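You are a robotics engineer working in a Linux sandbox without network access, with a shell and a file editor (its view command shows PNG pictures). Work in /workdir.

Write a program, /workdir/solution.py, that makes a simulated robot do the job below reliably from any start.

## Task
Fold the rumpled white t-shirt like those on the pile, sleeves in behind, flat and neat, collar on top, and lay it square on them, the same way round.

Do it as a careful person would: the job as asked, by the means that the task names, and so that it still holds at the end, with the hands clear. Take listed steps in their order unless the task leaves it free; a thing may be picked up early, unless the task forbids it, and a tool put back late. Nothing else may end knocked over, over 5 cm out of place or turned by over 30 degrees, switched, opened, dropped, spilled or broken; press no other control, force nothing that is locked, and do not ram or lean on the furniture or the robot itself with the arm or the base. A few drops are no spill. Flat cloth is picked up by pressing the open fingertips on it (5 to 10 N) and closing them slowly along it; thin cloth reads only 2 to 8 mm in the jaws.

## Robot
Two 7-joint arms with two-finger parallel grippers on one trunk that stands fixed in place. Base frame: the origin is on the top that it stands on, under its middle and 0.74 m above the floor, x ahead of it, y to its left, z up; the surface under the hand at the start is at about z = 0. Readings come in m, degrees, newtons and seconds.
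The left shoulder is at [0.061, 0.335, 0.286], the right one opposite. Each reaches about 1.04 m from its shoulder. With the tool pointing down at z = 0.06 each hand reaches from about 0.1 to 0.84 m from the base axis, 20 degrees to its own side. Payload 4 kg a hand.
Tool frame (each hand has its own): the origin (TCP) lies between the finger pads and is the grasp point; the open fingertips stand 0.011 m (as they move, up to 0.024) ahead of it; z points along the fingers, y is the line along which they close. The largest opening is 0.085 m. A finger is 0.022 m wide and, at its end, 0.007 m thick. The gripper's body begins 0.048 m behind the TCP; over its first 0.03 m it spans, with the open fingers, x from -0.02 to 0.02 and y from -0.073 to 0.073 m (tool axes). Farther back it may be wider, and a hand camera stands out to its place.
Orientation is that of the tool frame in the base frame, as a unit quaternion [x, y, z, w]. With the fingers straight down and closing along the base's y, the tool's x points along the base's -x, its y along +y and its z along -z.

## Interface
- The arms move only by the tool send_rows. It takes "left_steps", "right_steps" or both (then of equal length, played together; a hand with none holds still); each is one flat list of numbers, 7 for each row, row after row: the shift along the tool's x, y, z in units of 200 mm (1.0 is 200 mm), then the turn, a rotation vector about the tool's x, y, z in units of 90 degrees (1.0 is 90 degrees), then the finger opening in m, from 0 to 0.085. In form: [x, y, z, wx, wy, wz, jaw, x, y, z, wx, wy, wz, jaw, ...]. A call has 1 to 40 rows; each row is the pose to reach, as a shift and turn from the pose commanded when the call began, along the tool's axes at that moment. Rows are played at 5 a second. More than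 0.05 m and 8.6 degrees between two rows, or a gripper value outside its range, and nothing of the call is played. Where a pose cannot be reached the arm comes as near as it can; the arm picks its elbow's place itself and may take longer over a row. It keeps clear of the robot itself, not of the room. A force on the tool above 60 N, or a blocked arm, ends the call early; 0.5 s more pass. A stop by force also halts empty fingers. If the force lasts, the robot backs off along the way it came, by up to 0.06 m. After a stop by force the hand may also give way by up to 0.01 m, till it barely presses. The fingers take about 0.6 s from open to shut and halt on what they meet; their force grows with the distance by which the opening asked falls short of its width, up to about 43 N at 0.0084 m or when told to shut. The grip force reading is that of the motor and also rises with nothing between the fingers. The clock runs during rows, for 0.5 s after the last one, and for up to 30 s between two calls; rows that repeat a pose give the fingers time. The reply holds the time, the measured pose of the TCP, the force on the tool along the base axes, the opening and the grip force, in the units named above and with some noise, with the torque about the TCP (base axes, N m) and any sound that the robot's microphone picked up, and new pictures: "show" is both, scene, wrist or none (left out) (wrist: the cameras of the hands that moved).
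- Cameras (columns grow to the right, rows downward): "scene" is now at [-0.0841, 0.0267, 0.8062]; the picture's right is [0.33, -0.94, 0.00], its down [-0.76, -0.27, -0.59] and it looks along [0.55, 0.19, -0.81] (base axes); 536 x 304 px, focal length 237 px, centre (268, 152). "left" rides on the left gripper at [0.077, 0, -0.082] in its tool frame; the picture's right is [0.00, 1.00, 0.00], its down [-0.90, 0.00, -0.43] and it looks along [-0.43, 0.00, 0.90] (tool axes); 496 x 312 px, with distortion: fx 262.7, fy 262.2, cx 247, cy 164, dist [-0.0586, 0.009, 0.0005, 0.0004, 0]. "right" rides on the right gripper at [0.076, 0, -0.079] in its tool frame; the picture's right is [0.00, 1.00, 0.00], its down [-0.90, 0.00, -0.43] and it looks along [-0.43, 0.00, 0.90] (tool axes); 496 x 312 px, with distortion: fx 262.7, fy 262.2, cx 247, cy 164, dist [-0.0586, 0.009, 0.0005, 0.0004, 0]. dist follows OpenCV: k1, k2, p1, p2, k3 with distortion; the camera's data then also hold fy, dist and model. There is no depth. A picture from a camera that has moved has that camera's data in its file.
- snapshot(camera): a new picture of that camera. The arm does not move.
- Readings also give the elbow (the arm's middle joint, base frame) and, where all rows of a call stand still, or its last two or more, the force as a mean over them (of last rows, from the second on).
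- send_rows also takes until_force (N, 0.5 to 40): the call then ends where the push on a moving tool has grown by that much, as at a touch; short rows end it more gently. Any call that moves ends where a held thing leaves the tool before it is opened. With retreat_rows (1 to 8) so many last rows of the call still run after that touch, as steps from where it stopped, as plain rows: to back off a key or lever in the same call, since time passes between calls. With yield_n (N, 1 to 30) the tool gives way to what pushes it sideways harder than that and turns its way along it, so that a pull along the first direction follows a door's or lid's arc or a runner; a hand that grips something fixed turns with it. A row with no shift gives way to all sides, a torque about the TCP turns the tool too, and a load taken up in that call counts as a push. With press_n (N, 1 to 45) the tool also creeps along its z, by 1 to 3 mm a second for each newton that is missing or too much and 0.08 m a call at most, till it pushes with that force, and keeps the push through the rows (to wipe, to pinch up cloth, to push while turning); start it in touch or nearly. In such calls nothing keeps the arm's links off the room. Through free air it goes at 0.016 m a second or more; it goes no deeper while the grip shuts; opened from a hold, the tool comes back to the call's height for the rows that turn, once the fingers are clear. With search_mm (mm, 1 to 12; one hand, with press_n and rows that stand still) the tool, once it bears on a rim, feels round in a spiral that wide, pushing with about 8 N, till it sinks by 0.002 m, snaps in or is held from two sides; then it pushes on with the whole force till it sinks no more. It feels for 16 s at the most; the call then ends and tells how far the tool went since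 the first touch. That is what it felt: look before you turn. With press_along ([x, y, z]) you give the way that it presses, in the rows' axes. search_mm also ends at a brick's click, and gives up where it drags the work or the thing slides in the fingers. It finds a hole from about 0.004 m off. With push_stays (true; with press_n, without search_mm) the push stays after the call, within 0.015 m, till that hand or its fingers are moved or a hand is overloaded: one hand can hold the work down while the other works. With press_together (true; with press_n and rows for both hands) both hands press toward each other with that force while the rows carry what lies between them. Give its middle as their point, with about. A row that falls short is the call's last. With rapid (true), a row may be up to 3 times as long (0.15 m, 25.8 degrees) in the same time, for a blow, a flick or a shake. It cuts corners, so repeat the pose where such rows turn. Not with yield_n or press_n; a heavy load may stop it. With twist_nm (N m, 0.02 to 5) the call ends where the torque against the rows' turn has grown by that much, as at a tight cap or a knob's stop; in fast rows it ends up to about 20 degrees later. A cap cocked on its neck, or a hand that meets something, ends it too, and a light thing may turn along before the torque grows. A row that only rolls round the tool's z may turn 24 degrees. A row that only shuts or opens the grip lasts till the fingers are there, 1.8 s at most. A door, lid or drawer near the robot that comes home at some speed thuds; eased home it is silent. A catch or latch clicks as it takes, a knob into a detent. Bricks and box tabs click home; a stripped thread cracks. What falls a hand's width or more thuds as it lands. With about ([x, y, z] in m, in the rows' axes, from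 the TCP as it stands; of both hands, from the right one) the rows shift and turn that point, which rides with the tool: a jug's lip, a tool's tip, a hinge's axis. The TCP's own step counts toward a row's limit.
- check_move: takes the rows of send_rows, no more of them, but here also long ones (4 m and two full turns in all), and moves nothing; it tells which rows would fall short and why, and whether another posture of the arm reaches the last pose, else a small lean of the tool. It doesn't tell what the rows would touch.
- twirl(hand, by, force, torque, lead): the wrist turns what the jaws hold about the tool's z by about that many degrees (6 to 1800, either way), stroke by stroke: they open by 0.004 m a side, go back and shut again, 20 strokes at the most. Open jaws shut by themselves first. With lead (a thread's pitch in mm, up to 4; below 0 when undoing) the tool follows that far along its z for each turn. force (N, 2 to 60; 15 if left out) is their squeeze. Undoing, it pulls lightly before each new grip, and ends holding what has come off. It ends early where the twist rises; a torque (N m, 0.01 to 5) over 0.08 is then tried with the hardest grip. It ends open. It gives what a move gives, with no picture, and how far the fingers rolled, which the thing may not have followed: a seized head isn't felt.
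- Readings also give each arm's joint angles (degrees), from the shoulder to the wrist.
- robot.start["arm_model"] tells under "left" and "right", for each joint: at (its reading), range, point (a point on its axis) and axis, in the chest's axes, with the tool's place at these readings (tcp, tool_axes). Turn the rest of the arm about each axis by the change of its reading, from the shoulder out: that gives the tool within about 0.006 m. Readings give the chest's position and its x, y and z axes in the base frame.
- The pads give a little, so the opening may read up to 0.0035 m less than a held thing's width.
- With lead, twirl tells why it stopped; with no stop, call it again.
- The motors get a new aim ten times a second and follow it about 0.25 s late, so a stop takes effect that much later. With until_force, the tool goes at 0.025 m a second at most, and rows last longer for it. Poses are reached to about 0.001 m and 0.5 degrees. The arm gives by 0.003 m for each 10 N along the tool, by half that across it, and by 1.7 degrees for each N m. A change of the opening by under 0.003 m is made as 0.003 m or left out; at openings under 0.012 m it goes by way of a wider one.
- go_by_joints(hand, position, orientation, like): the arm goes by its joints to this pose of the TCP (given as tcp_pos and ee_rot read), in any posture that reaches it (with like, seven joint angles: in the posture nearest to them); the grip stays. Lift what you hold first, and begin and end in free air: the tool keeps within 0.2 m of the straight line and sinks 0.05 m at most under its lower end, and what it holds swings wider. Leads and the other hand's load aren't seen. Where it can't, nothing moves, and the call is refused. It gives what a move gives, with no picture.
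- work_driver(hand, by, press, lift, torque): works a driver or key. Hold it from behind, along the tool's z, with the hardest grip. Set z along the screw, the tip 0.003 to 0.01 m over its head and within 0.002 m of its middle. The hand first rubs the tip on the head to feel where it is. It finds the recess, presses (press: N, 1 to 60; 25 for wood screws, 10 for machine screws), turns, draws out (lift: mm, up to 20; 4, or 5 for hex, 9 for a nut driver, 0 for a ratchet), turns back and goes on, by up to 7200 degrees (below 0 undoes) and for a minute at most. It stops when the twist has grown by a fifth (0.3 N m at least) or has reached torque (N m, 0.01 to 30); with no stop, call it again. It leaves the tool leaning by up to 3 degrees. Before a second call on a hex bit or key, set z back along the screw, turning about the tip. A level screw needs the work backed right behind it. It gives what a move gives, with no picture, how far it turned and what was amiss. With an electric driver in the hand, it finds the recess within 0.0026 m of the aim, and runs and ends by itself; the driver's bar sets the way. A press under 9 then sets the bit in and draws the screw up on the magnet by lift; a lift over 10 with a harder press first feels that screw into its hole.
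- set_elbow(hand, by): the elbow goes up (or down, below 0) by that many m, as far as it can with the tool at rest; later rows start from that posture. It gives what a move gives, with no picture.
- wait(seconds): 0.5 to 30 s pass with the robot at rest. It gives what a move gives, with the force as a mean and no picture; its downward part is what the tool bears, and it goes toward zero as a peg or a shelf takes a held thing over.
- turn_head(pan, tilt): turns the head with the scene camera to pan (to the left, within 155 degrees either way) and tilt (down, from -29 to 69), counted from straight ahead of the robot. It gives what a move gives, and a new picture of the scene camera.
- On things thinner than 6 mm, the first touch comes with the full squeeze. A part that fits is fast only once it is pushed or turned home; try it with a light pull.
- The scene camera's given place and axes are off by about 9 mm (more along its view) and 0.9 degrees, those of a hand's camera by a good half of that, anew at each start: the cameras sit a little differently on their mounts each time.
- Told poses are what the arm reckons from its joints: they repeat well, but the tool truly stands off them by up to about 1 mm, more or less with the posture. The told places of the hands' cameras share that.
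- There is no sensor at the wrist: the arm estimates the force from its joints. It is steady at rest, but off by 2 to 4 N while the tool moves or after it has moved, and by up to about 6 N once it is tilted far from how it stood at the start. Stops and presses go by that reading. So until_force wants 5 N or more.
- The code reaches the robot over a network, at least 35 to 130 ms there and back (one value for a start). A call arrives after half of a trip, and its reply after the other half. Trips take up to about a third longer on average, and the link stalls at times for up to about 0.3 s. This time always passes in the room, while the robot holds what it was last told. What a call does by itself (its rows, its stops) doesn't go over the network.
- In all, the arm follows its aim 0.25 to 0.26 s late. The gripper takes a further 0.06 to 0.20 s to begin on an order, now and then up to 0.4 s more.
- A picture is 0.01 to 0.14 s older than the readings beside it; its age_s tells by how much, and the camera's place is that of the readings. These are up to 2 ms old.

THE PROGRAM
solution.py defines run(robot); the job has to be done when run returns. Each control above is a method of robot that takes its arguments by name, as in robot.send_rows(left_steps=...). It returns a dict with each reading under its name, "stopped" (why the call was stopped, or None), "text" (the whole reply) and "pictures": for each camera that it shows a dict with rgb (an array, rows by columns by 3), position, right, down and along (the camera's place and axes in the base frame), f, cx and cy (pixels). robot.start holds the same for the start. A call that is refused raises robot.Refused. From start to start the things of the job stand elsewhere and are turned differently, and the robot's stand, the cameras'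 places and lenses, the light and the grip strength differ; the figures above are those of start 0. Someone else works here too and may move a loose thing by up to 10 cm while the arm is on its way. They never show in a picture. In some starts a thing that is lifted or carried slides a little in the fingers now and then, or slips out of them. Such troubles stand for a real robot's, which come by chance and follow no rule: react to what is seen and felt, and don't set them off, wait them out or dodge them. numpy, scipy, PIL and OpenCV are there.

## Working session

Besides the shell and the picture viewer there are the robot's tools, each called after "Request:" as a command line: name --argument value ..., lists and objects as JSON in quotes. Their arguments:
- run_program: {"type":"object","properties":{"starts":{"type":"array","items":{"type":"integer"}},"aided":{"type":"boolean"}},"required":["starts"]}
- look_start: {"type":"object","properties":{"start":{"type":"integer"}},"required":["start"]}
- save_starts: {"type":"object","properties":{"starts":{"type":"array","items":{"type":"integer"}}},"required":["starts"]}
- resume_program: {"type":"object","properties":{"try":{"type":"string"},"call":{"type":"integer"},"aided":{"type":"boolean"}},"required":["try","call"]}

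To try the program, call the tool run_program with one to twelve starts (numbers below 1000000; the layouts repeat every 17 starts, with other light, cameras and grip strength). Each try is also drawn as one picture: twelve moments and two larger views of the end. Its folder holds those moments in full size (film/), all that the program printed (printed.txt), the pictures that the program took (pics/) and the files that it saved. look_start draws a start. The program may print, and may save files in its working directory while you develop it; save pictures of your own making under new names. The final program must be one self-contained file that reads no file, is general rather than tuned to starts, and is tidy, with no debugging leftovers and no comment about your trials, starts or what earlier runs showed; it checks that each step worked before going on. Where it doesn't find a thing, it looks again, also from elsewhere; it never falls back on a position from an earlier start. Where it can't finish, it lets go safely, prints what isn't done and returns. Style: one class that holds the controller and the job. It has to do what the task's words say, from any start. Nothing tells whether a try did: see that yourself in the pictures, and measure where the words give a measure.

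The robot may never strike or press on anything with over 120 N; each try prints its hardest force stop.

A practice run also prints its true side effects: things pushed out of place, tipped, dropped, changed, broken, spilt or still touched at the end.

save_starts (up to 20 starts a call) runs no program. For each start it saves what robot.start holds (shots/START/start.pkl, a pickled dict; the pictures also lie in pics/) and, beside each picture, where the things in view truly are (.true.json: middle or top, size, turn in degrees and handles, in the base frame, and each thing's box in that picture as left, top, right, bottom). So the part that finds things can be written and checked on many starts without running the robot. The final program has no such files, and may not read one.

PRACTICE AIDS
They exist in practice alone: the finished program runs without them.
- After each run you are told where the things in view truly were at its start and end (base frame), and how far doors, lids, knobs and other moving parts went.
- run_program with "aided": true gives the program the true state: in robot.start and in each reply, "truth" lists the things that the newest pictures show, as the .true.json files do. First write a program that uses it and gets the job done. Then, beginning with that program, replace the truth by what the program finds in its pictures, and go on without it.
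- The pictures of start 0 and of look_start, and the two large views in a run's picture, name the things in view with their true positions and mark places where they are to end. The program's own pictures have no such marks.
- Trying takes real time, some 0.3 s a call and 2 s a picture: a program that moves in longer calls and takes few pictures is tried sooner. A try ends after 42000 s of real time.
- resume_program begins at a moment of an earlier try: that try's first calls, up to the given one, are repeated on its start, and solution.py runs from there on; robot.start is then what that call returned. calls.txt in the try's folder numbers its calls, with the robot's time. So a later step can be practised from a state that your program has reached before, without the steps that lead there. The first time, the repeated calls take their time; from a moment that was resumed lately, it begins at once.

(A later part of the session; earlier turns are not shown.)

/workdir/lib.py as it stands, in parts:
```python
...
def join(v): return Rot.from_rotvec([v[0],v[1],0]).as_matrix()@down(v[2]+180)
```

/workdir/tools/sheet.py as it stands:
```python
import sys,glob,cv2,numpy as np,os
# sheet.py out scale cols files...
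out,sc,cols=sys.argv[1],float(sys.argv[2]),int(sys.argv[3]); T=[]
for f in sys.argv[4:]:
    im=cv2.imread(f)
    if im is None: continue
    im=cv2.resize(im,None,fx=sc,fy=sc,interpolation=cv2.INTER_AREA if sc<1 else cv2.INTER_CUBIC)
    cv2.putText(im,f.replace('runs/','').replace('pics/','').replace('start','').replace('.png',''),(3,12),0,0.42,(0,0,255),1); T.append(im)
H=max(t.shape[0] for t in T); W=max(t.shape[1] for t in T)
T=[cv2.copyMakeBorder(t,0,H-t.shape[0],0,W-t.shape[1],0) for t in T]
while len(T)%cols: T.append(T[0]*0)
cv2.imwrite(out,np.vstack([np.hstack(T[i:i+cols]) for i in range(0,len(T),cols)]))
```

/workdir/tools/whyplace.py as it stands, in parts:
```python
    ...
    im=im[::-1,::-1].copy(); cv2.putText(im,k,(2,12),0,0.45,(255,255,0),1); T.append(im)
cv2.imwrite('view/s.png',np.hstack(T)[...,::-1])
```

```bash
cd /workdir; sed -n 1420,1800p job.py; cat dev.py
```

```text
                inward = pile.way * 1j ** quarter
                behind = spots - inward * ((pile.width if quarter % 2 else pile.length) / 2 + 0.03)
                ways = np.broadcast_arrays(behind[:, None, None], [0.17, 0.019], -1j * inward)
                cost = self.rehearse(self.easiest_poses(*ways, (hand,), PUSH_LEANS[loaded])[1], (hand,), 2)[0]
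                cost = np.maximum(np.maximum(cost, cost[:, None]), cost[halfway])
                graphs[loaded] = np.minimum(graphs[loaded], self.push_cost(shifts / inward, cost))
            at = spots[:, None, None] + pile.way * (np.array([[0.065j], [-0.065j]]) + [0.13, -0.108])
            laying = self.plan(at, pile.top + np.array([0.25, 0.04]), pile.way, 0.012, WIDE_LEANS, 0.18).cost
            self.pushes = spots, laying, graphs
        return self.pushes

    @staticmethod
    def push_cost(shift, strain):
        """The cost of a push by so much along and across the normal of the pushed side."""
        slant = np.abs(np.angle(shift))
        return (2 + 5 * np.abs(shift) + 6 * slant ** 2 + over(slant, 0.47, 0.06) + over(np.abs(shift), PUSH, 0.005)
                + strain + over(strain, 0.7 * FEASIBLE, 1))

    def blocking(self, cloth, spots):
        """The cost of cloth with these points being in the pile's way, for each of the pile's places."""
        gaps = box_distance(cloth[..., None] - (spots - self.pile.centre), self.pile).min(-2, initial=1)
        return over(0.045, gaps, 0.006) * (np.abs(spots - self.pile.centre) > 0.03)

    def places_for_pile(self, cloth=NOTHING):
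        """Where to have the pile when the shirt is laid on it, with the cost of that and of sliding it there and home."""
        spots, laying, (bare, loaded) = self.map_pushes()
        there = dijkstra(bare + self.blocking(cloth, spots), indices=np.abs(spots - self.pile.centre).argmin())
        cost = laying + 0.25 * (there + dijkstra(loaded.T, indices=0))
        return spots[cost.argsort()], np.sort(cost)

    def plan_pushes(self, goals, way, cloth):
        """Plans to push the pile toward each goal with the sides of the open fingers, turning it toward a way."""
        pile = self.pile
        shifts = goals - pile.centre
        quarter = np.round(np.angle(shifts / pile.way) / (np.pi / 2))
        inward, depth = pile.way * 1j ** quarter, np.where(quarter % 2, pile.width, pile.length) / 2
        turn = np.clip(np.angle(way / pile.way), -0.08 - 1.5 * np.abs(shifts), 0.08 + 1.5 * np.abs(shifts))
        slant = np.clip(np.angle(shifts / inward) - turn / 2, -0.5, 0.5)
        ahead, aside = inward * np.exp(1j * (slant + turn / 2)), np.clip(-depth * np.tan(slant), -0.028, 0.028)
        touch = inward * (1j * aside - depth - 0.013)
        at = pile.centre + np.c_[touch - 0.028 * inward, touch, touch * np.exp(1j * turn) + ahead * dot(shifts, ahead)]
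        bulge = -2.6 * aside        # the pile's sides are rounded, so off their middle they slant
        across = -1j * inward[:, None] * np.exp(1j * np.c_[bulge, bulge, bulge + turn])
        plan = self.plan(at[:, None], 0.019, across[:, None], -0.02, PUSH_LEANS[int(self.loaded)], 0.17)
        return plan, self.push_cost(shifts / inward, plan.cost) + over(0.06, np.abs(at[:, :1] - cloth).min(1, initial=1), 0.005)

    def push_pile(self, choice):
        pile = self.pile
        self.approach(choice, 0.085)
        hand, (_, behind, touch, end, back, lifted) = choice.hands[0], (changed(p, jaw=0.085) for p in choice.poses[0])
        self.move({hand: [behind]})
        self.home = self.home or SimpleNamespace(**vars(pile))
        try:
            self.move({hand: [touch, end, end]}, step=0.02)
        finally:
            pile.centre += place(self.pose_of(hand) - touch)
            self.folding_places = None
        self.move({hand: [back, lifted]})
        self.doubt = 0.0

    def slide_pile(self, goal, way, tolerance, cloth=NOTHING):
        """Slides the pile round the cloth to a place, looking at it after each push; returns whether it got there."""
        for tries in range(14):
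            with self.recovering():
                self.pile_has_moved()
                pile, (spots, _, graphs) = self.pile, self.map_pushes()
                if max(abs(goal - pile.centre), 0.1 * abs(np.angle(pile.way / way))) < tolerance + 0.0015 * tries:
                    return True
                graph, blocked, off = graphs[int(self.loaded)], self.blocking(cloth, spots), np.abs(spots - pile.centre)
                near = (off > 0.018) & (off < PUSH + 0.03)
                plan, graph[off.argmin(), near] = self.plan_pushes(spots[near], way, cloth)
                onward = blocked + dijkstra((graph + blocked).T, indices=np.abs(spots - goal).argmin())
                choice = self.choose(plan, (graph[off.argmin()] + onward)[near] - plan.cost)
                if choice.total > 150:
                    return False
                self.push_pile(choice)
        return False

    def return_pile(self, cloth=NOTHING):
        """Slides the pile back to where it stood; returns whether it is there."""
        if self.home and self.slide_pile(self.home.centre, self.home.way, 0.018, cloth):
            self.home = self.pushes = None
        return not self.home

    def packet(self, way, collar_up):
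        """Looks at the folded shirt: its way points to its open end, its front to where the collar faces when it hangs."""
        view = self.look(0.42, 0.018)
        box = self.box_round(view, view.mask, way)
        if box.fill < 0.8 or abs(box.length - self.pile.length) > 0.04 or abs(box.width - self.pile.width) > 0.035:
            raise Misshapen("the folded shirt is out of shape")
        box.front, box.level = box.way if collar_up else -box.way, 0.0
        return box

    def plan_carrying(self, packet, centre, way, level):
        """Plans to lift the folded shirt by the corners of its fold and draw it down, collar on top, at each place."""
        drop, (middle, inward, centre, way) = packet.length - PACKET_BITE, np.broadcast_arrays(packet.centre, packet.way, centre, way)
        held = middle[:, None] + inward[:, None] * (packet.length / 2 - drop + np.array([1j, -1j]) * (packet.width / 2 - 0.03))
        at, z, across = self.laying(held, inward[:, None], held.mean(1) + 0.7 * drop * inward,
                                    centre - way * (packet.length / 2 - 0.01), -way, way / packet.front, drop, 0.035, 0.004)
        z = z + [packet.level, self.pile.top - 0.015, self.pile.top - 0.015, level + 0.005, level + 0.008, level + 0.008]
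        return self.plan(at, z, across, 0.012, WIDE_LEANS, 0.18)

    def stacking_cost(self, centre, way, front):
        """How hard it is to get folded shirts at these places onto the pile."""
        goals, costs = (part[:60] for part in self.places_for_pile())
        costs = costs + self.blocking(centre[:, None] + way[:, None] * rim_of(self.pile), goals)
        best = np.c_[costs.argmin(1), (costs + 12 * np.abs(goals - centre[:, None])).argmin(1)]
        packets = SimpleNamespace(centre=centre.repeat(2), way=way.repeat(2), front=front.repeat(2), level=0.0,
                                  length=self.pile.length, width=self.pile.width)
        carrying = self.plan_carrying(packets, goals[best.ravel()], self.pile.way, self.pile.top).cost
        return (np.take_along_axis(costs, best, 1) + carrying.reshape(-1, 2)).min(1)

    def carry(self, packet, choice):
        self.handle(choice, packet.level + 0.004, PACKET_BITE + 0.008, gently=True)

    def put_aside(self, packet):
        """Lays the folded shirt where it is easier to take to the pile from; returns the way to its open end."""
        centre, way, cost = self.placements(rim_of(packet), np.array([0.13, -0.1]), 12, 0.03)
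        cost += np.minimum(self.stacking_cost(centre, way, way), 3 * FEASIBLE) + 2 * np.abs(np.angle(way / self.pile.way))
        choice = self.choose(self.plan_carrying(packet, centre, way, 0.0), cost + 2 * np.abs(centre - packet.centre))
        self.carry(packet, choice)
        self.last_seen = centre[choice.index]
        return way[choice.index]

    def stack(self, way, collar_up):
        """Takes the folded shirt to the pile, which is first slid within reach of both hands if need be."""
        self.pile_has_moved()
        slides = asides = 0
        for _ in range(9):
            with self.recovering():
                packet = self.packet(way, collar_up)
                cloth = self.view.cells[self.view.mask][::20]
                centres, costs = self.places_for_pile(cloth)
                stays = np.abs(centres - self.pile.centre) == np.abs(centres - self.pile.centre).min()
                best = np.argsort(costs - 1e3 * stays)[:40]
                centres, costs = np.where(stays, self.pile.centre, centres)[best], (costs + 3 * slides * ~stays)[best]
                choice = self.choose(self.plan_carrying(packet, centres, self.pile.way, self.pile.top), 0.7 * costs)
                if choice.total > (1.5 + asides) * FEASIBLE or choice.cost > FEASIBLE:
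                    if asides == 3:
                        break
                    way, collar_up, asides = self.put_aside(packet), True, asides + 1
                elif choice.index:
                    self.slide_pile(centres[choice.index], self.pile.way, 0.025, cloth)
                    slides += 1
                else:
                    self.carry(packet, choice)
                    self.loaded = True
                    return packet
        raise Misshapen("the folded shirt could not be taken to the pile")

    def overhang(self):
        """How far the shirt sticks out over the pile's two ends and its two sides."""
        pile = self.pile
        if not self.box_in_view(self.watch(pile.centre, 0.42), pile.centre, pile.top + 0.012, pile.way):
            raise Misshapen("the shirt is not seen on the pile")
        local = (self.view.cells[self.view.mask] - pile.centre) / pile.way
        ends = np.array([np.percentile(part, [0.3, 99.7]) for part in (local.real, local.imag)])
        return ends * [-1, 1] + CELL - np.array([[pile.length], [pile.width]]) / 2

    def square_up(self, packet):
        """Lays the shirt on the pile anew till it sticks out nowhere."""
        pile = self.pile
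        for tries in range(4):
            with self.recovering():
                beyond = self.overhang()
                if beyond.max() < 0.012 + 0.001 * tries:
                    return
                if beyond.max() > 0.06 or beyond.min(1).max() > 0.012 or tries == 3:
                    break
                slack = np.array([pile.length - packet.length, pile.width - packet.width]) / 2
                off = np.where(beyond.max(1) > 0.004, (beyond.max(1) + slack) * np.sign(beyond[:, 1] - beyond[:, 0]), 0)
                packet.centre, packet.way, packet.front, packet.level = pile.centre + pile.way * complex(*off), pile.way, pile.way, pile.top
                self.carry(packet, self.choose(self.plan_carrying(packet, np.array([pile.centre]), pile.way, pile.top)))
        raise Misshapen("the shirt does not lie square on the pile")

    def take_off(self):
        """Draws the shirt off the pile and onto the table."""
        self.return_pile()
        for _ in range(4):
            with self.recovering():
                self.pile_has_moved()
                inward = self.pile.way * np.array([1, 1j, -1, -1j])
                self.draw_out(self.view, (self.pile.centre - 0.07 * inward, inward, np.zeros(4)), self.pile.top + 0.003)
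                self.loaded = False
                return
        raise Stuck("the shirt lies on the pile, but not neatly")

    def survey(self):
        """Finds the table, the pile and the shirt, and makes sure of the cameras."""
        self.find_table()
        with self.recovering():
            self.check_walls()
        self.find_pile()
        for _ in range(3):
            with self.recovering():
                self.look()
                self.calibrate_cameras()
                self.pile_has_moved()
                self.feel_pile()
                self.pile = self.pile_in_view(self.watch(self.pile.centre, 0.42), self.pile.centre, self.pile.top) or self.pile
                return

    def run(self):
        try:
            self.survey()
            for _ in range(3):
                try:
                    if self.loaded:
                        self.take_off()
                    self.square_up(self.stack(*self.fold_in_half(self.fold_sides(self.spread_out()))))
                    if not self.return_pile():
                        raise Stuck("the pile could not be put back in its place")
                    return
                except Misshapen as fault:
                    print("starting over:", fault)
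            self.return_pile(NOTHING if self.loaded else self.look().outline)
            raise Stuck("the shirt could not be folded neatly")
        except (Stuck, Mishap) as problem:
            self.let_go()
            print("not done:", problem)


def run(robot):
    ShirtFolder(robot).run()
import sys,os,time,pickle,inspect,traceback
from job import *
import job
def draw(j,view,fit=None,dist=None,pts=(),half=0.33,txt='',centre=None):
    im=(view.rgb*(0.35+0.65*view.seen[...,None])).astype('u1')
    if fit is not None:
        loc=(view.cells-fit.origin)/fit.way
        d=dist(loc,*fit.rest); im[np.abs(d)<0.0013]=(255,0,0)
    for h in pts: im[np.abs(view.cells-h)<0.005]=(0,0,255)
    c=((view.centre if centre is None else centre)-view.cells[0,0])/CELL; n=int(half/CELL)
    im=cv2.getRectSubPix(im,(2*n,2*n),(float(round(c.imag)),float(round(c.real))))[::-1,::-1].copy()
    cv2.putText(im,txt,(2,12),0,0.4,(255,255,0),1); return im
def c2(z): return f'({z.real:.3f},{z.imag:.3f})'
def deg(w): return int(round(np.degrees(np.angle(w))))
def callers(n=4):
    f=sys._getframe(1); out=[]
    while f and len(out)<n:
        if f.f_code.co_filename.endswith('job.py') and not f.f_code.co_name.startswith('<'): out.append(f.f_code.co_name)
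        f=f.f_back
    return out
class Logged:
    def __init__(s,r,dev): s.r,s.dev,s.start,s.Refused,s.n=r,dev,r.start,r.Refused,0
    def __getattr__(s,name):
        def f(**k):
            t=time.time(); s.n+=1
            try: n=getattr(s.r,name)(**k)
            except s.Refused as e: print('  REFUSED',name,e,np.round(k.get('position',[]),2),np.round(k.get('like',[]))); raise
            if name=='check_move':
                if 'every row' not in n['text']: print('  CHECK',n['text'][:300])
                return n
            rows=max([len(v)//7 for a,v in k.items() if a.endswith('_steps')]+[0])
            l=f"[{s.n}] t={n['time_s']:.1f} real={time.time()-t:.0f} {name if name!='send_rows' else rows} {'<'.join(callers())}"+(f" STOP={n['stopped']}" if n['stopped'] else '')
            for h in HANDS:
                if h+'_steps' in k or k.get('hand')==h:
                    l+=f"\n     {h[0]} {np.round(n[h+'_tcp_pos'],3).tolist()} F{n[h+'_contact_force']} w{n[h+'_grip_width']} g{n[h+'_grip_force']} q{np.round(n[h+'_joint angles']).astype(int).tolist()}"
                    if 'like' in k and np.abs(np.array(k['like'])-n[h+'_joint angles']).max()>5: l+=f" UNLIKE {np.round(k['like']).astype(int).tolist()}"
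            for x in n['text'].split('\n'):
                if 'reach' in x or 'sound' in x.lower() or 'left the' in x: l+='\n   !! '+x
            print(l); s.last=n
            if s.dev.budget and n['time_s']>s.dev.budget or time.time()-s.dev.t0>s.dev.real_budget: raise TimeoutError
            return n
        return f
class Dev(ShirtFolder):
    dry=False; strict=False; mock=False; fake=None; budget=None; real_budget=1e9; shape='D'; face=1; pic=0; save=True
    def __init__(s,robot):
        s.t0=time.time(); super().__init__(Logged(robot,s)); s.costs=[]
    def keep(s,tag,im):
        s.pic+=1
        if s.save: cv2.imwrite(f'v{s.pic:02d}_{tag}.png',im[...,::-1])
    def truth(s):
        for t in s.now.get('truth') or []:
            if 'white' in t['name']: print('   TRUE',{k:v for k,v in t.items() if k not in('name','box')})
    def find_table(s):
        super().find_table(); print('edges',[(deg(n),round(float(d),3),bool(w)) for n,d,w in s.edges])
    def refine_edges(s,*a):
        old=list(s.edges); super().refine_edges(*a)
        if any(abs(x[1]-y[1])>0.004 for x,y in zip(old,s.edges)): print('edges',[(deg(n),round(float(d),3),bool(w)) for n,d,w in s.edges])
    def box_in_view(s,*a):
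        b=super().box_in_view(*a); who=callers(2)
        print('box' if s.loaded else 'pilebox',who,b and f'{c2(b.centre)} {deg(b.way)} {b.length:.3f}x{b.width:.3f} z {a[2]:.3f} fill {b.fill:.2f}',[(t['centre'],t['yaw']) for t in s.now.get('truth') or [] if 'yaw' in t])
        if b and s.loaded and s.save and not s.dry:
            s.truth(); s.dump(); s.shoot('on'); s.keep('load',draw(s,s.view,SimpleNamespace(origin=0,way=1,rest=[]),lambda at:box_distance(at,s.pile),half=0.2))
        return b
    def measure_pile(s,c):
        r=super().measure_pile(c); b=s.pile
        if r: print(f'pile {c2(b.centre)} {deg(b.way)} {b.length:.3f}x{b.width:.3f} top {b.top:.3f}')
        return r
    def feel_pile(s):
        t=s.pile.top; super().feel_pile(); print(f'FELT {t:.3f} -> {s.pile.top:.4f}')
    def calibrate(s,h,t):
        super().calibrate(h,t); print('CALIB',h,np.round(s.camera_shifts.get(h,[9]),4))
    def dump(s):
        v=s.view; pickle.dump((v.cells[0,0],v.rgb.astype('u1'),np.packbits(v.mask),np.packbits(v.seen),np.packbits(v.ink),np.packbits(v.free)),open(f'look{s.robot.n:03d}.pkl','wb'))
    def slide_pile(s,goal,*a):
        print('SLIDE',c2(s.pile.centre),'->',c2(goal),'loaded',s.loaded); r=super().slide_pile(goal,*a); print('SLID',r,c2(s.pile.centre),deg(s.pile.way)); return r
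    def approach(s,ch,o):
        if o>0.08: print('PUSH',ch.hands,f'cost {ch.cost:.1f}',[(c2(place(p)),int(np.degrees(dot(place(p[4:]),1j*ch.inward[0])))) for p in ch.poses[0][[1,3]]])
        super().approach(ch,o)
    def overhang(s):
        r=super().overhang(); print('OVERHANG',np.round(r,3).tolist()); return r
    def packet(s,*a):
        b=super().packet(*a); s.last_packet=b; return b
    def plan_carrying(s,p,centre,way,level):
        s.carry_args=(centre,np.broadcast_to(way,len(centre)),level); return super().plan_carrying(p,centre,way,level)
    def square_up(s,p):
        try: super().square_up(p)
        except Misshapen as f:
            if s.strict: raise
            print('NOT SQUARE',f)
    def run(s):
        super().run()
        if s.loaded and not s.dry: s.inspect()
    def look(s,*a):
        v=super().look(*a); print('LOOK',c2(v.centre),f'area {v.mask.sum()*CELL**2:.3f} cut {len(v.cut)}'); s.truth(); s.view=v
        if s.save and not s.dry: s.dump()
        return v
    def flaws(s,v,sh):
        r=super().flaws(v,sh); t=f'flat m{sh.match:.2f} e{sh.miss*1e3:.1f} '+' '.join(f'{k[:3]}{x:.1f}' for k,x in r.items()); print(t,c2(sh.origin),deg(sh.way))
        if 'shape' not in r: s.keep('flat',draw(s,v,sh,s.pattern_distance,txt=t))
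        return r
    def recognise(s,v):
        s.fit=f=super().recognise(v); print(f'crease m{f.match:.2f} e{f.miss*1e3:.1f}',np.round(f.rest,2)); return f
    def plan_laying(s,v,pairs,wanted):
        f=s.fit; t=' '.join(p.name+('-up' if dot(p.front,p.inward)>0 else '-down') for p in pairs); print('pairs',t)
        if pairs: s.keep('pair',draw(s,v,f,lambda at,a,d:s.creased_distance(at,np.exp(1j*a),d),[h for p in pairs for h in p.held],txt=f'm{f.match:.2f} '+t))
        s.pairs=pairs; r=super().plan_laying(v,pairs,wanted)
        if r: print('laid by',r.name,'drag',r.drag,'cost',r.cost.round(1),'best folding place cost',s.folding_places[2].min().round(2))
        return r
    def refit(s,v,sh,side):
        f=super().refit(v,sh,side); t=f'sides {f.reach[1]:.3f} {f.reach[-1]:.3f} m{f.match:.2f} {deg(f.way/sh.way)} {c2((f.origin-sh.origin)/sh.way)}'; print(t,c2(f.origin))
        s.keep('side',draw(s,v,f,lambda at,a:np.max([s.pattern_distance(at),at.imag-f.reach[1],-at.imag-f.reach[-1]],axis=0),txt=t)); return f
    def box_round(s,v,m,*a):
        b=super().box_round(v,m,*a); who=callers(1)[0]
        if who in('packet',):
            t=f'{b.length:.3f}x{b.width:.3f} fill {b.fill:.2f}'; print('packet',t,c2(b.centre),deg(b.way))
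            s.keep(who,draw(s,v,SimpleNamespace(origin=0,way=1,rest=[]),lambda at:box_distance(at,b),txt=t,centre=b.centre))
        return b
    def inspect(s):
        s.pile_has_moved(); c=s.pile.centre; h=min(HANDS,key=lambda h:abs(place(s.pose_of(h))-c)); out=unit(c-BASE[h])
        for i,(off,z) in enumerate(((0,0.3),(0.2j,0.3),(-0.2j,0.3))):
            with s.recovering():
                if s.room(c+off*out,False)>-0.15: s.watch(c+off*out,z,[h]); s.shoot(f'side{i}')
        with s.recovering():
            e=pose(c-out*0.3,0.17,np.angle(out),out*np.radians(72),0.085); q=s.follow(h,s.posture(h,e),np.array([e,e]))[-1]
            if s.strain(h,q,e)[0]<6: s.travel({h:q,OTHER[h]:s.parking(OTHER[h],q[None],c)[0]}); s.move({h:[s.pose_of(h)]},'wrist'); s.shoot('low')
            s.watch(c,0.42,[h])
    def shoot(s,tag):
        for h in s.now['pictures']: p=s.picture(h); s.keep('end_'+tag,np.asarray(p['rgb'])); pickle.dump((p,vars(s.pile)),open(f'v{s.pic:02d}_end_{tag}.pkl','wb'))
    def top_view(s,cam,cells,*a,**k):
        v=super().top_view(cam,cells,*a,**k)
        if s.dry and s.fake and cam!='scene' and not {'find_pile','measure_pile','box_in_view','check_walls','calibrate'}&set(callers()):
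            v.cloth,v.ink=s.fake(cells); v.rgb[v.cloth]=220
        return v
    def holds(s,h):
        return (s.jaw[h]==0) if s.dry else super().holds(h)
    def still_there(s,*a):
        r=super().still_there(*a)
        if not r: print('   not there!')
        return r or s.dry
    def audit(s,Q):
        n=max(len(q) for q in Q.values()); Q={h:Q[h] if h in Q else np.tile(s.joints(h),(n,1)) for h in HANDS}
        (a,A),(b,B)=(s.strain(h,Q[h]) for h in HANDS); c=s.clash(A[:,None],B[:,None])[:,0,0]
        if max(a.max(),b.max(),c.max())>1.5:
            print(f'   audit {callers(3)}: left {a.max():.1f}@{a.argmax()} right {b.max():.1f}@{b.argmax()} clash {c.max():.1f}@{c.argmax()} of {len(a)}')
        s.costs.append(max(a.max(),b.max(),c.max()))
    def route(s,goals):
        moves=super().route(goals); keep=s.now; s.now=dict(keep)
        for h,q in moves:
            s.audit({h:np.linspace(s.joints(h),q,25)}); s.now[h+'_joint angles']=np.degrees(q)
        s.now=keep; return moves
    def move(s,ways,show=None,step=0.044):
        rows=s.rows_through(ways,0.044); s.audit({h:s.follow(h,s.joints(h),r) for h,r in rows.items()})
        if s.dry and not s.mock and 'push_pile' not in callers():
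            ways={h:[changed(p,z=max(p[2],0.1)) for p in w] for h,w in ways.items()}
        super().move(ways,show,step)
    def handle(s,ch,*a,**k):
        who=callers(1)[0].replace('spread_out','lay_face_down'); s.chosen=ch
        print('HANDLE',who,f'cost {ch.cost:.1f} total {ch.total:.1f}',{str(h):[c2(place(w[0])),int(np.degrees(abs(place(w[1][4:])))),c2(place(w[-3])),int(np.degrees(w[-1][3]-w[0][3])),int(np.degrees(abs(place(w[-3][4:]))))] for h,w in zip(ch.hands,ch.poses)})
        if who in('draw_out','open_up'): s.keep(who,draw(s,s.view,pts=place(ch.poses[:,0]),txt=f'{who} c{ch.cost:.1f}'))
        super().handle(ch,*a,**k); s.faked=(who,ch)
        if not s.dry: return
        ends=place(ch.poses[:,-3]); go=unit(np.mean(ends-place(ch.poses[:,-4])))
        ink=lambda l:(np.abs(l-0.27)<0.05)
        if who=='draw_out':
            g=ends[0]+0.03*go; s.fake=lambda at:((lambda l:(l.real>0)&(l.real<0.48)&(np.abs(l.imag)<np.minimum(np.minimum(l.real,0.48-l.real)*0.9+0.015,0.07)))((at-(g-0.48*go))/go),at.real>9)
        elif who=='open_up':
            A,B=(0.29+0.22j,0.02-0.135j) if s.shape=='D' else (0.30+0.21j,0.30-0.21j)
            n=1j*unit(A-B); n=n if (n.real<0)==(s.shape=='D') else -n; off=dot(A-MIDDLE,n)+0.01
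            w=go/n; o=ends.mean()-w*(A+B)/2
            s.fake=lambda at:(s.creased_distance((at-o)/w,n,off)<0,ink((at-o)/w-(0.03 if s.shape=='D' else -0.04))&(s.face>0))
        elif who=='lay_face_down':
            sh=any(p.name=='shoulders' and abs(p.held.mean()-place(ch.poses[:,0]).mean())<0.01 for p in s.pairs)
            w=go if sh else -go; o=ends.mean()-w*(0.389-BITE if sh else BITE); s.lim={1:1,-1:1}; s.span=[-1,1]; s.o,s.w=o,w
            s.fake=lambda at:((lambda l:(s.pattern_distance(l)<0)&(l.imag<s.lim[1])&(-l.imag<s.lim[-1])&(l.real>s.span[0])&(l.real<s.span[1]))((at-o)/w),at.real>9)
        elif who in('fold_sides','fold_in_half'):
            d=go/s.w
            if abs(d.imag)>0.7: s.lim[-int(np.sign(d.imag))]=0.093
            else: s.span=[0.205,1] if d.real>0 else [-1,0.215]
        elif who=='carry':
            c,w,level=s.carry_args; b=SimpleNamespace(centre=c[ch.index],way=w[ch.index],length=0.22,width=0.185)
            s.fake=lambda at:(box_distance(at,b)<0,at.real>9)
def main(robot,cls=Dev,**kw):
    sys.stdout=open('log.txt','w',buffering=1); print(kw)
    d=cls(robot); d.__dict__.update(kw)
    try: d.run(); print('END')
    except TimeoutError: print('BUDGET')
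    except Exception: print(traceback.format_exc())
    return d
```

```bash
cd /workdir; python - <<'E'
import glob,os
fs=[]
for s in (101,241,85,89,90,91,92,94,95,97):
    d=f'runs/019_start{s}'
    L=sorted(glob.glob(d+'/v*_load.png'))
    first=L[0]; n=int(os.path.basename(first)[1:3])
    P=[p for p in sorted(glob.glob(d+'/v*_packet.png')) if int(os.path.basename(p)[1:3])<n]
    fs+=[P[-1],first]
open('/tmp/fs','w').write(' '.join(fs))
import cv2,numpy as np
T=[]
for f in fs:
    im=cv2.imread(f); h=im.shape[0]//2
    im=im[h-72:h+72,h-72:h+72]
    im=cv2.resize(im,None,fx=2.5,fy=2.5,interpolation=cv2.INTER_CUBIC)
    cv2.putText(im,f[14:-4],(3,12),0,0.45,(0,0,255),1); T.append(im)
cv2.imwrite('view/s.png',np.vstack([np.hstack(T[i:i+4]) for i in range(0,20,4)]))
E
grep -n "HANDLE\|OVERHANG\|^packet" runs/019_start{101,241,85,89,90,91,92,94,95,97}/log.txt | grep -v "draw_out\|open_up\|lay_face\|fold_sides" | cut -c14-230
```

```text
t101/log.txt:377:HANDLE fold_in_half cost 5.1 total 5.1 {'right': ['(0.426,0.035)', 21, '(0.225,-0.260)', 0, 32], 'left': ['(0.332,0.122)', 10, '(0.121,-0.189)', 0, 10]}
t101/log.txt:406:packet 0.223x0.169 fill 0.91 (0.213,-0.166) -126
t101/log.txt:407:HANDLE carry cost 1.6 total 2.3 {'right': ['(0.306,-0.130)', 14, '(0.632,-0.194)', 3, 0], 'left': ['(0.218,-0.066)', 14, '(0.537,-0.134)', 3, 29]}
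t101/log.txt:429:OVERHANG [[0.008, 0.005], [0.019, 0.021]]
t241/log.txt:284:HANDLE fold_in_half cost 0.5 total 0.5 {'left': ['(0.363,0.043)', 0, '(0.293,-0.285)', 0, 0], 'right': ['(0.486,0.019)', 10, '(0.416,-0.311)', 0, 10]}
t241/log.txt:313:packet 0.222x0.188 fill 0.92 (0.363,-0.245) -100
t241/log.txt:363:packet 0.221x0.188 fill 0.93 (0.363,-0.245) -100
t241/log.txt:364:HANDLE carry cost 2.0 total 4.0 {'right': ['(0.440,-0.175)', 14, '(0.307,-0.033)', -76, 13], 'left': ['(0.315,-0.152)', 14, '(0.300,0.099)', -76, 13]}
t241/log.txt:388:OVERHANG [[0.014, 0.003], [0.029, 0.007]]
t241/log.txt:389:HANDLE carry cost 0.3 total 0.3 {'left': ['(0.307,0.070)', 0, '(0.300,0.099)', 0, 0], 'right': ['(0.313,-0.058)', 13, '(0.307,-0.033)', 0, 13]}
t241/log.txt:413:OVERHANG [[-0.001, 0.016], [0.023, 0.055]]
t85/log.txt:658:HANDLE fold_in_half cost 0.7 total 0.7 {'left': ['(0.407,-0.081)', 10, '(0.412,0.249)', 0, 10], 'right': ['(0.286,-0.081)', 0, '(0.291,0.251)', 0, 0]}
t85/log.txt:685:packet 0.218x0.190 fill 0.91 (0.355,0.203) 89
t85/log.txt:733:packet 0.217x0.192 fill 0.92 (0.355,0.202) 89
t85/log.txt:734:HANDLE carry cost 2.0 total 4.8 {'right': ['(0.288,0.123)', 14, '(0.386,0.404)', 47, 29], 'left': ['(0.419,0.121)', 14, '(0.480,0.502)', 47, 0]}
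t85/log.txt:756:OVERHANG [[0.018, 0.007], [0.01, 0.022]]
t85/log.txt:757:HANDLE carry cost 0.9 total 0.9 {'left': ['(0.492,0.510)', 0, '(0.480,0.502)', 0, 0], 'right': ['(0.401,0.415)', 29, '(0.386,0.404)', 0, 29]}
t85/log.txt:779:OVERHANG [[-0.003, 0.007], [0.04, 0.025]]
t89/log.txt:489:HANDLE fold_in_half cost 2.5 total 2.5 {'right': ['(0.270,-0.280)', 21, '(0.423,0.033)', 0, 0], 'left': ['(0.145,-0.212)', 10, '(0.295,0.096)', 0, 10]}
t89/log.txt:519:packet 0.225x0.209 fill 0.90 (0.332,0.016) 56
t89/log.txt:520:HANDLE carry cost 1.1 total 1.8 {'left': ['(0.222,-0.012)', 14, '(0.480,-0.152)', -5, 14], 'right': ['(0.345,-0.096)', 0, '(0.597,-0.251)', -5, 0]}
t89/log.txt:542:OVERHANG [[0.016, 0.012], [0.013, 0.022]]
t90/log.txt:329:HANDLE fold_in_half cost 3.8 total 6.6 {'left': ['(0.482,-0.274)', 32, '(0.278,0.008)', 0, 32], 'right': ['(0.371,-0.355)', 0, '(0.166,-0.074)', 0, 0]}
t90/log.txt:358:packet 0.234x0.201 fill 0.93 (0.257,-0.079) 126
t90/log.txt:386:packet 0.234x0.201 fill 0.93 (0.257,-0.079) 126
t90/log.txt:387:HANDLE carry cost 7.3 total 8.9 {'left': ['(0.252,-0.192)', 0, '(0.518,-0.341)', -89, 29], 'right': ['(0.366,-0.109)', 14, '(0.604,-0.457)', -89, 0]}
t90/log.txt:413:OVERHANG [[0.016, 0.013], [0.003, 0.023]]
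t91/log.txt:482:HANDLE fold_in_half cost 4.6 total 4.6 {'left': ['(0.515,0.087)', 10, '(0.259,0.313)', 0, 32], 'right': ['(0.425,0.003)', 20, '(0.178,0.221)', 0, 10]}
t91/log.txt:514:packet 0.229x0.186 fill 0.90 (0.259,0.231) 138
t91/log.txt:564:packet 0.229x0.186 fill 0.90 (0.259,0.230) 138
t91/log.txt:565:HANDLE carry cost 2.3 total 4.9 {'right': ['(0.281,0.126)', 14, '(0.388,0.389)', -2, 29], 'left': ['(0.366,0.219)', 14, '(0.480,0.481)', -2, 0]}
t91/log.txt:587:OVERHANG [[0.018, 0.015], [-0.003, 0.023]]
t92/log.txt:460:HANDLE fold_in_half cost 7.5 total 10.3 {'left': ['(0.155,0.114)', 0, '(0.490,0.311)', 0, 0], 'right': ['(0.210,-0.003)', 10, '(0.556,0.200)', 0, 10]}
t92/log.txt:494:HANDLE fold_in_half cost 7.3 total 11.2 {'left': ['(0.158,0.114)', 0, '(0.490,0.312)', 0, 0], 'right': ['(0.216,-0.003)', 10, '(0.557,0.201)', 0, 10]}
t92/log.txt:533:packet 0.210x0.185 fill 0.90 (0.453,0.224) 27
t92/log.txt:581:packet 0.210x0.185 fill 0.90 (0.452,0.225) 27
t92/log.txt:582:HANDLE carry cost 5.1 total 9.6 {'left': ['(0.355,0.245)', 0, '(0.502,0.572)', -71, 0], 'right': ['(0.413,0.133)', 29, '(0.412,0.479)', -71, 45]}
t92/log.txt:605:OVERHANG [[0.003, -0.003], [0.005, 0.02]]
t92/log.txt:606:HANDLE carry cost 2.2 total 2.2 {'left': ['(0.528,0.573)', 0, '(0.502,0.572)', 0, 0], 'right': ['(0.441,0.483)', 45, '(0.412,0.479)', 0, 45]}
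t92/log.txt:628:OVERHANG [[0.003, -0.001], [0.031, 0.005]]
t92/log.txt:629:HANDLE carry cost 2.4 total 2.4 {'left': ['(0.493,0.536)', 0, '(0.502,0.572)', 0, 0], 'right': ['(0.405,0.446)', 29, '(0.412,0.479)', 0, 45]}
t92/log.txt:651:OVERHANG [[0.002, -0.003], [0.017, 0.029]]
t94/log.txt:393:HANDLE fold_in_half cost 0.8 total 0.8 {'left': ['(0.526,0.021)', 0, '(0.404,0.336)', 0, 10], 'right': ['(0.412,-0.030)', 10, '(0.288,0.291)', 0, 0]}
t94/log.txt:420:packet 0.220x0.184 fill 0.91 (0.369,0.264) 114
t94/log.txt:466:packet 0.220x0.185 fill 0.90 (0.369,0.264) 114
t94/log.txt:467:HANDLE carry cost 2.5 total 5.3 {'right': ['(0.345,0.164)', 14, '(0.453,0.426)', 26, 29], 'left': ['(0.459,0.215)', 14, '(0.534,0.526)', 26, 0]}
t94/log.txt:491:OVERHANG [[0.014, 0.018], [0.019, 0.031]]
t95/log.txt:267:HANDLE fold_in_half cost 2.6 total 2.6 {'right': ['(0.242,-0.265)', 21, '(0.412,0.032)', 0, 0], 'left': ['(0.137,-0.202)', 10, '(0.307,0.093)', 0, 10]}
t95/log.txt:297:packet 0.222x0.196 fill 0.87 (0.332,0.015) 61
t95/log.txt:298:HANDLE carry cost 2.0 total 2.6 {'left': ['(0.233,-0.025)', 14, '(0.514,-0.135)', -19, 13], 'right': ['(0.352,-0.090)', 14, '(0.608,-0.238)', -19, 13]}
t95/log.txt:320:OVERHANG [[0.015, 0.008], [0.018, 0.024]]
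t97/log.txt:338:HANDLE fold_in_half cost 2.9 total 5.7 {'right': ['(0.168,-0.065)', 0, '(0.450,-0.269)', 0, 9], 'left': ['(0.230,0.025)', 9, '(0.514,-0.180)', 0, 9]}
t97/log.txt:373:packet 0.231x0.173 fill 0.91 (0.436,-0.196) -33
t97/log.txt:409:packet 0.231x0.172 fill 0.92 (0.436,-0.196) -33
t97/log.txt:410:HANDLE carry cost 3.3 total 4.7 {'left': ['(0.394,-0.101)', 29, '(0.640,-0.255)', 87, 29], 'right': ['(0.332,-0.195)', 0, '(0.734,-0.323)', 87, 0]}
t97/log.txt:435:OVERHANG [[0.013, 0.009], [-0.004, 0.002]]
t97/log.txt:436:HANDLE carry cost 1.1 total 1.1 {'right': ['(0.726,-0.332)', 0, '(0.734,-0.323)', 0, 0], 'left': ['(0.634,-0.266)', 29, '(0.640,-0.255)', 0, 29]}
t97/log.txt:460:OVERHANG [[0.006, 0.014], [0.021, 0.004]]
t97/log.txt:461:HANDLE carry cost 1.1 total 1.1 {'right': ['(0.697,-0.326)', 0, '(0.734,-0.323)', 0, 0], 'left': ['(0.605,-0.260)', 29, '(0.640,-0.255)', 0, 29]}
t97/log.txt:483:OVERHANG [[0.01, 0.005], [0.02, 0.026]]
```

View /workdir/view/s.png

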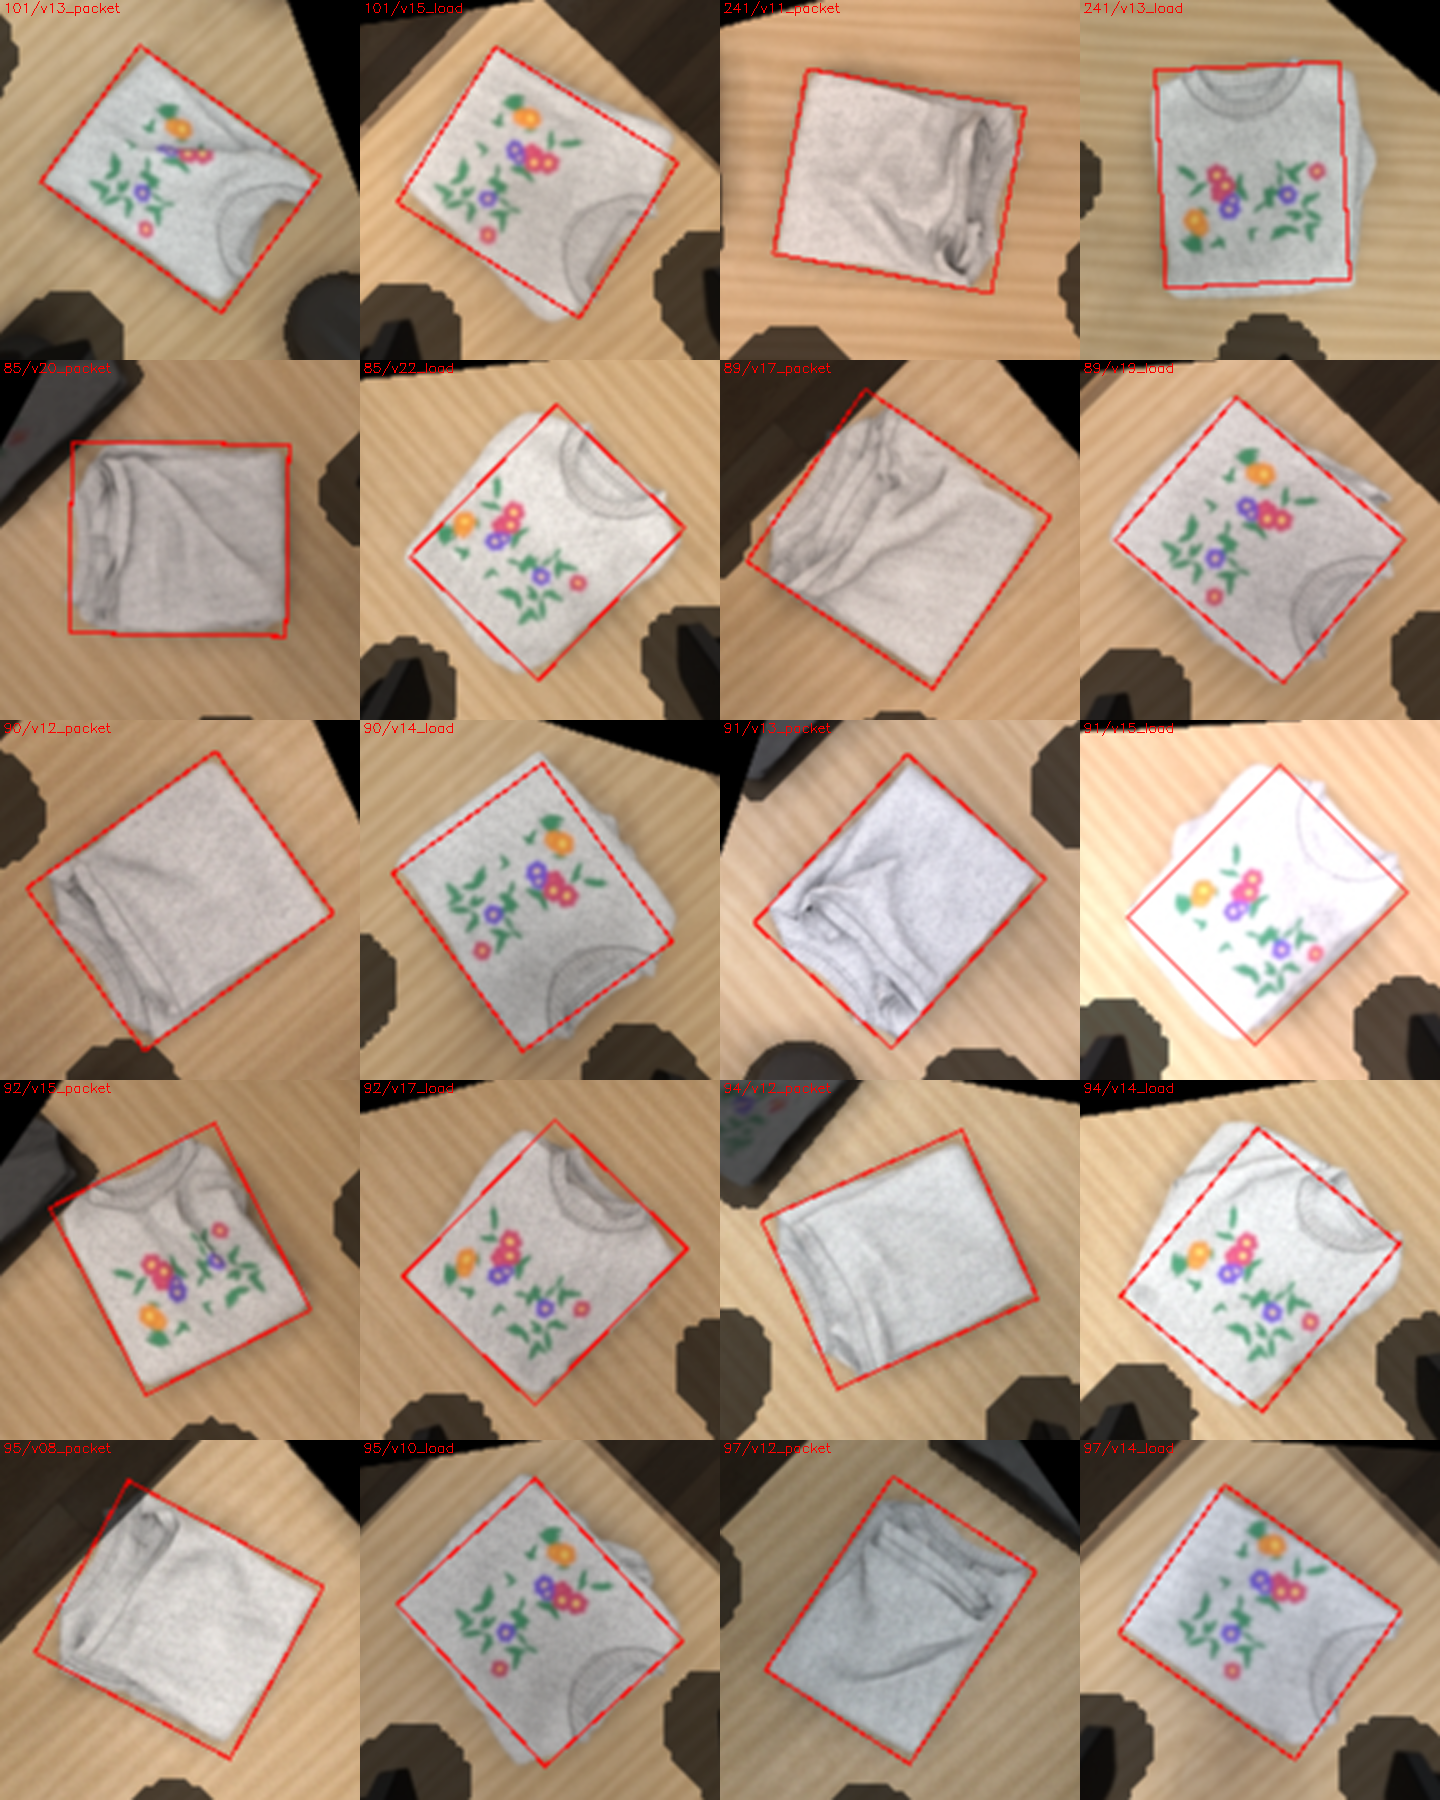

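```bash
cd /workdir; python tools/sheet.py view/s.png 1.0 3 $(for s in 101 89 90 91 94 95; do ls runs/019_start$s/v*_end_side*.png runs/019_start$s/v*_end_low.png 2>/dev/null | tail -3; done); for s in 101 241 85 89 90 91 92 94 95 97; do echo $s; grep -B3 "OVERHANG" runs/019_start$s/log.txt | grep "TRUE\|^box" | head -2 | cut -c1-700; done
```

```text
101
box ['overhang', 'square_up'] (0.534,-0.250) -125 0.225x0.221 z 0.050 fill 0.82 [([0.526, -0.252, 0.031], 148.0), ([0.526, -0.268, 0.01], 144.0)]
   TRUE {'centre': [0.537, -0.25, 0.053], 'corners': [[0.664, -0.21, 0.06], [0.533, -0.116, 0.058], [0.388, -0.26, 0.036], [0.575, -0.387, 0.051]], 'top_z': 0.078, 'own_corners': [[0.539, -0.352, 0.052], [0.476, -0.295, 0.054], [0.508, -0.311, 0.051], [0.502, -0.304, 0.05]], 'lies_open': 0.3, 'neck': [0.461, -0.328, 0.043]}
241
box ['overhang', 'square_up'] (0.399,0.025) 6 0.232x0.216 z 0.050 fill 0.88 [([0.404, 0.037, 0.031], -88.0), ([0.408, 0.042, 0.01], -90.0)]
   TRUE {'centre': [0.392, 0.03, 0.055], 'corners': [[0.29, 0.118, 0.058], [0.294, -0.058, 0.057], [0.508, -0.062, 0.048], [0.489, 0.139, 0.04]], 'top_z': 0.076, 'own_corners': [[0.45, 0.096, 0.059], [0.462, -0.065, 0.04], [0.46, -0.002, 0.054], [0.415, 0.061, 0.057]], 'lies_open': 0.31, 'neck': [0.509, 0.046, 0.043]}
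85
box ['overhang', 'square_up'] (0.506,0.393) -45 0.233x0.207 z 0.050 fill 0.86 [([0.506, 0.382, 0.031], -134.0), ([0.512, 0.381, 0.01], -136.0)]
   TRUE {'centre': [0.5, 0.4, 0.056], 'corners': [[0.489, 0.527, 0.058], [0.371, 0.414, 0.056], [0.505, 0.246, 0.049], [0.641, 0.406, 0.045]], 'top_z': 0.077, 'own_corners': [[0.59, 0.378, 0.045], [0.478, 0.311, 0.048], [0.547, 0.377, 0.053], [0.541, 0.357, 0.044]], 'lies_open': 0.31, 'neck': [0.583, 0.307, 0.043]}
89
box ['overhang', 'square_up'] (0.477,-0.281) -130 0.245x0.220 z 0.050 fill 0.87 [([0.472, -0.285, 0.031], 141.0), ([0.464, -0.297, 0.01], 136.0)]
   TRUE {'centre': [0.48, -0.272, 0.054], 'corners': [[0.61, -0.25, 0.059], [0.481, -0.135, 0.053], [0.337, -0.294, 0.056], [0.487, -0.42, 0.049]], 'top_z': 0.077, 'own_corners': [[0.517, -0.409, 0.049], [0.409, -0.293, 0.043], [0.4, -0.302, 0.043], [0.466, -0.352, 0.049]], 'lies_open': 0.32, 'neck': [0.404, -0.372, 0.043]}
90
box ['overhang', 'square_up'] (0.482,-0.470) -144 0.248x0.210 z 0.050 fill 0.90 [([0.47, -0.461, 0.031], 127.0), ([0.467, -0.464, 0.01], 125.0)]
   TRUE {'centre': [0.493, -0.465, 0.053], 'corners': [[0.519, -0.331, 0.055], [0.336, -0.451, 0.039], [0.462, -0.609, 0.033], [0.626, -0.471, 0.053]], 'top_z': 0.072, 'own_corners': [[0.528, -0.561, 0.002], [0.402, -0.46, 0.046], [0.445, -0.482, 0.043], [0.478, -0.554, 0.043]], 'lies_open': 0.32, 'neck': [0.384, -0.534, 0.043]}
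91
box ['overhang', 'square_up'] (0.516,0.371) -46 0.246x0.199 z 0.051 fill 0.88 [([0.509, 0.359, 0.031], -135.0), ([0.514, 0.359, 0.01], -137.0)]
   TRUE {'centre': [0.503, 0.381, 0.056], 'corners': [[0.376, 0.396, 0.056], [0.532, 0.226, 0.041], [0.652, 0.376, 0.037], [0.484, 0.498, 0.05]], 'top_z': 0.083, 'own_corners': [[0.609, 0.407, 0.035], [0.514, 0.331, 0.044], [0.494, 0.326, 0.063], [0.553, 0.352, 0.043]], 'lies_open': 0.3, 'neck': [0.588, 0.276, 0.043]}
92
box ['overhang', 'square_up'] (0.527,0.466) -42 0.216x0.207 z 0.050 fill 0.89 [([0.528, 0.457, 0.031], -132.0), ([0.537, 0.456, 0.01], -134.0)]
   TRUE {'centre': [0.523, 0.467, 0.058], 'corners': [[0.506, 0.592, 0.053], [0.399, 0.459, 0.054], [0.535, 0.329, 0.05], [0.653, 0.48, 0.061]], 'top_z': 0.088, 'own_corners': [[0.606, 0.442, 0.051], [0.549, 0.381, 0.054], [0.542, 0.442, 0.057], [0.564, 0.48, 0.05]], 'lies_open': 0.26, 'neck': [0.596, 0.409, 0.045]}
94
box ['overhang', 'square_up'] (0.584,0.420) -48 0.244x0.229 z 0.051 fill 0.85 [([0.574, 0.41, 0.031], -129.0), ([0.585, 0.411, 0.01], -132.0)]
   TRUE {'centre': [0.574, 0.42, 0.053], 'corners': [[0.552, 0.549, 0.049], [0.438, 0.434, 0.053], [0.611, 0.27, 0.044], [0.732, 0.452, 0.017]], 'top_z': 0.083, 'own_corners': [[0.682, 0.444, 0.019], [0.543, 0.336, 0.047], [0.561, 0.341, 0.047], [0.709, 0.411, 0.026]], 'lies_open': 0.34, 'neck': [0.629, 0.301, 0.043]}
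95
box ['overhang', 'square_up'] (0.491,-0.254) -138 0.240x0.224 z 0.050 fill 0.86 [([0.486, -0.255, 0.031], 133.0), ([0.48, -0.263, 0.01], 130.0)]
   TRUE {'centre': [0.495, -0.248, 0.053], 'corners': [[0.503, -0.117, 0.059], [0.346, -0.236, 0.052], [0.48, -0.396, 0.041], [0.63, -0.249, 0.054]], 'top_z': 0.074, 'own_corners': [[0.531, -0.373, 0.025], [0.404, -0.259, 0.048], [0.448, -0.308, 0.044], [0.443, -0.261, 0.048]], 'lies_open': 0.32, 'neck': [0.404, -0.332, 0.043]}
97
box ['overhang', 'square_up'] (0.629,-0.374) -125 0.237x0.180 z 0.050 fill 0.93 [([0.623, -0.377, 0.031], 144.0), ([0.627, -0.389, 0.01], 142.0)]
   TRUE {'centre': [0.634, -0.368, 0.057], 'corners': [[0.756, -0.328, 0.052], [0.622, -0.238, 0.058], [0.504, -0.405, 0.049], [0.627, -0.518, 0.056]], 'top_z': 0.078, 'own_corners': [[0.619, -0.445, 0.047], [0.56, -0.401, 0.053], [0.577, -0.406, 0.055], [0.616, -0.439, 0.051]], 'lies_open': 0.27, 'neck': [0.577, -0.471, 0.043]}
```

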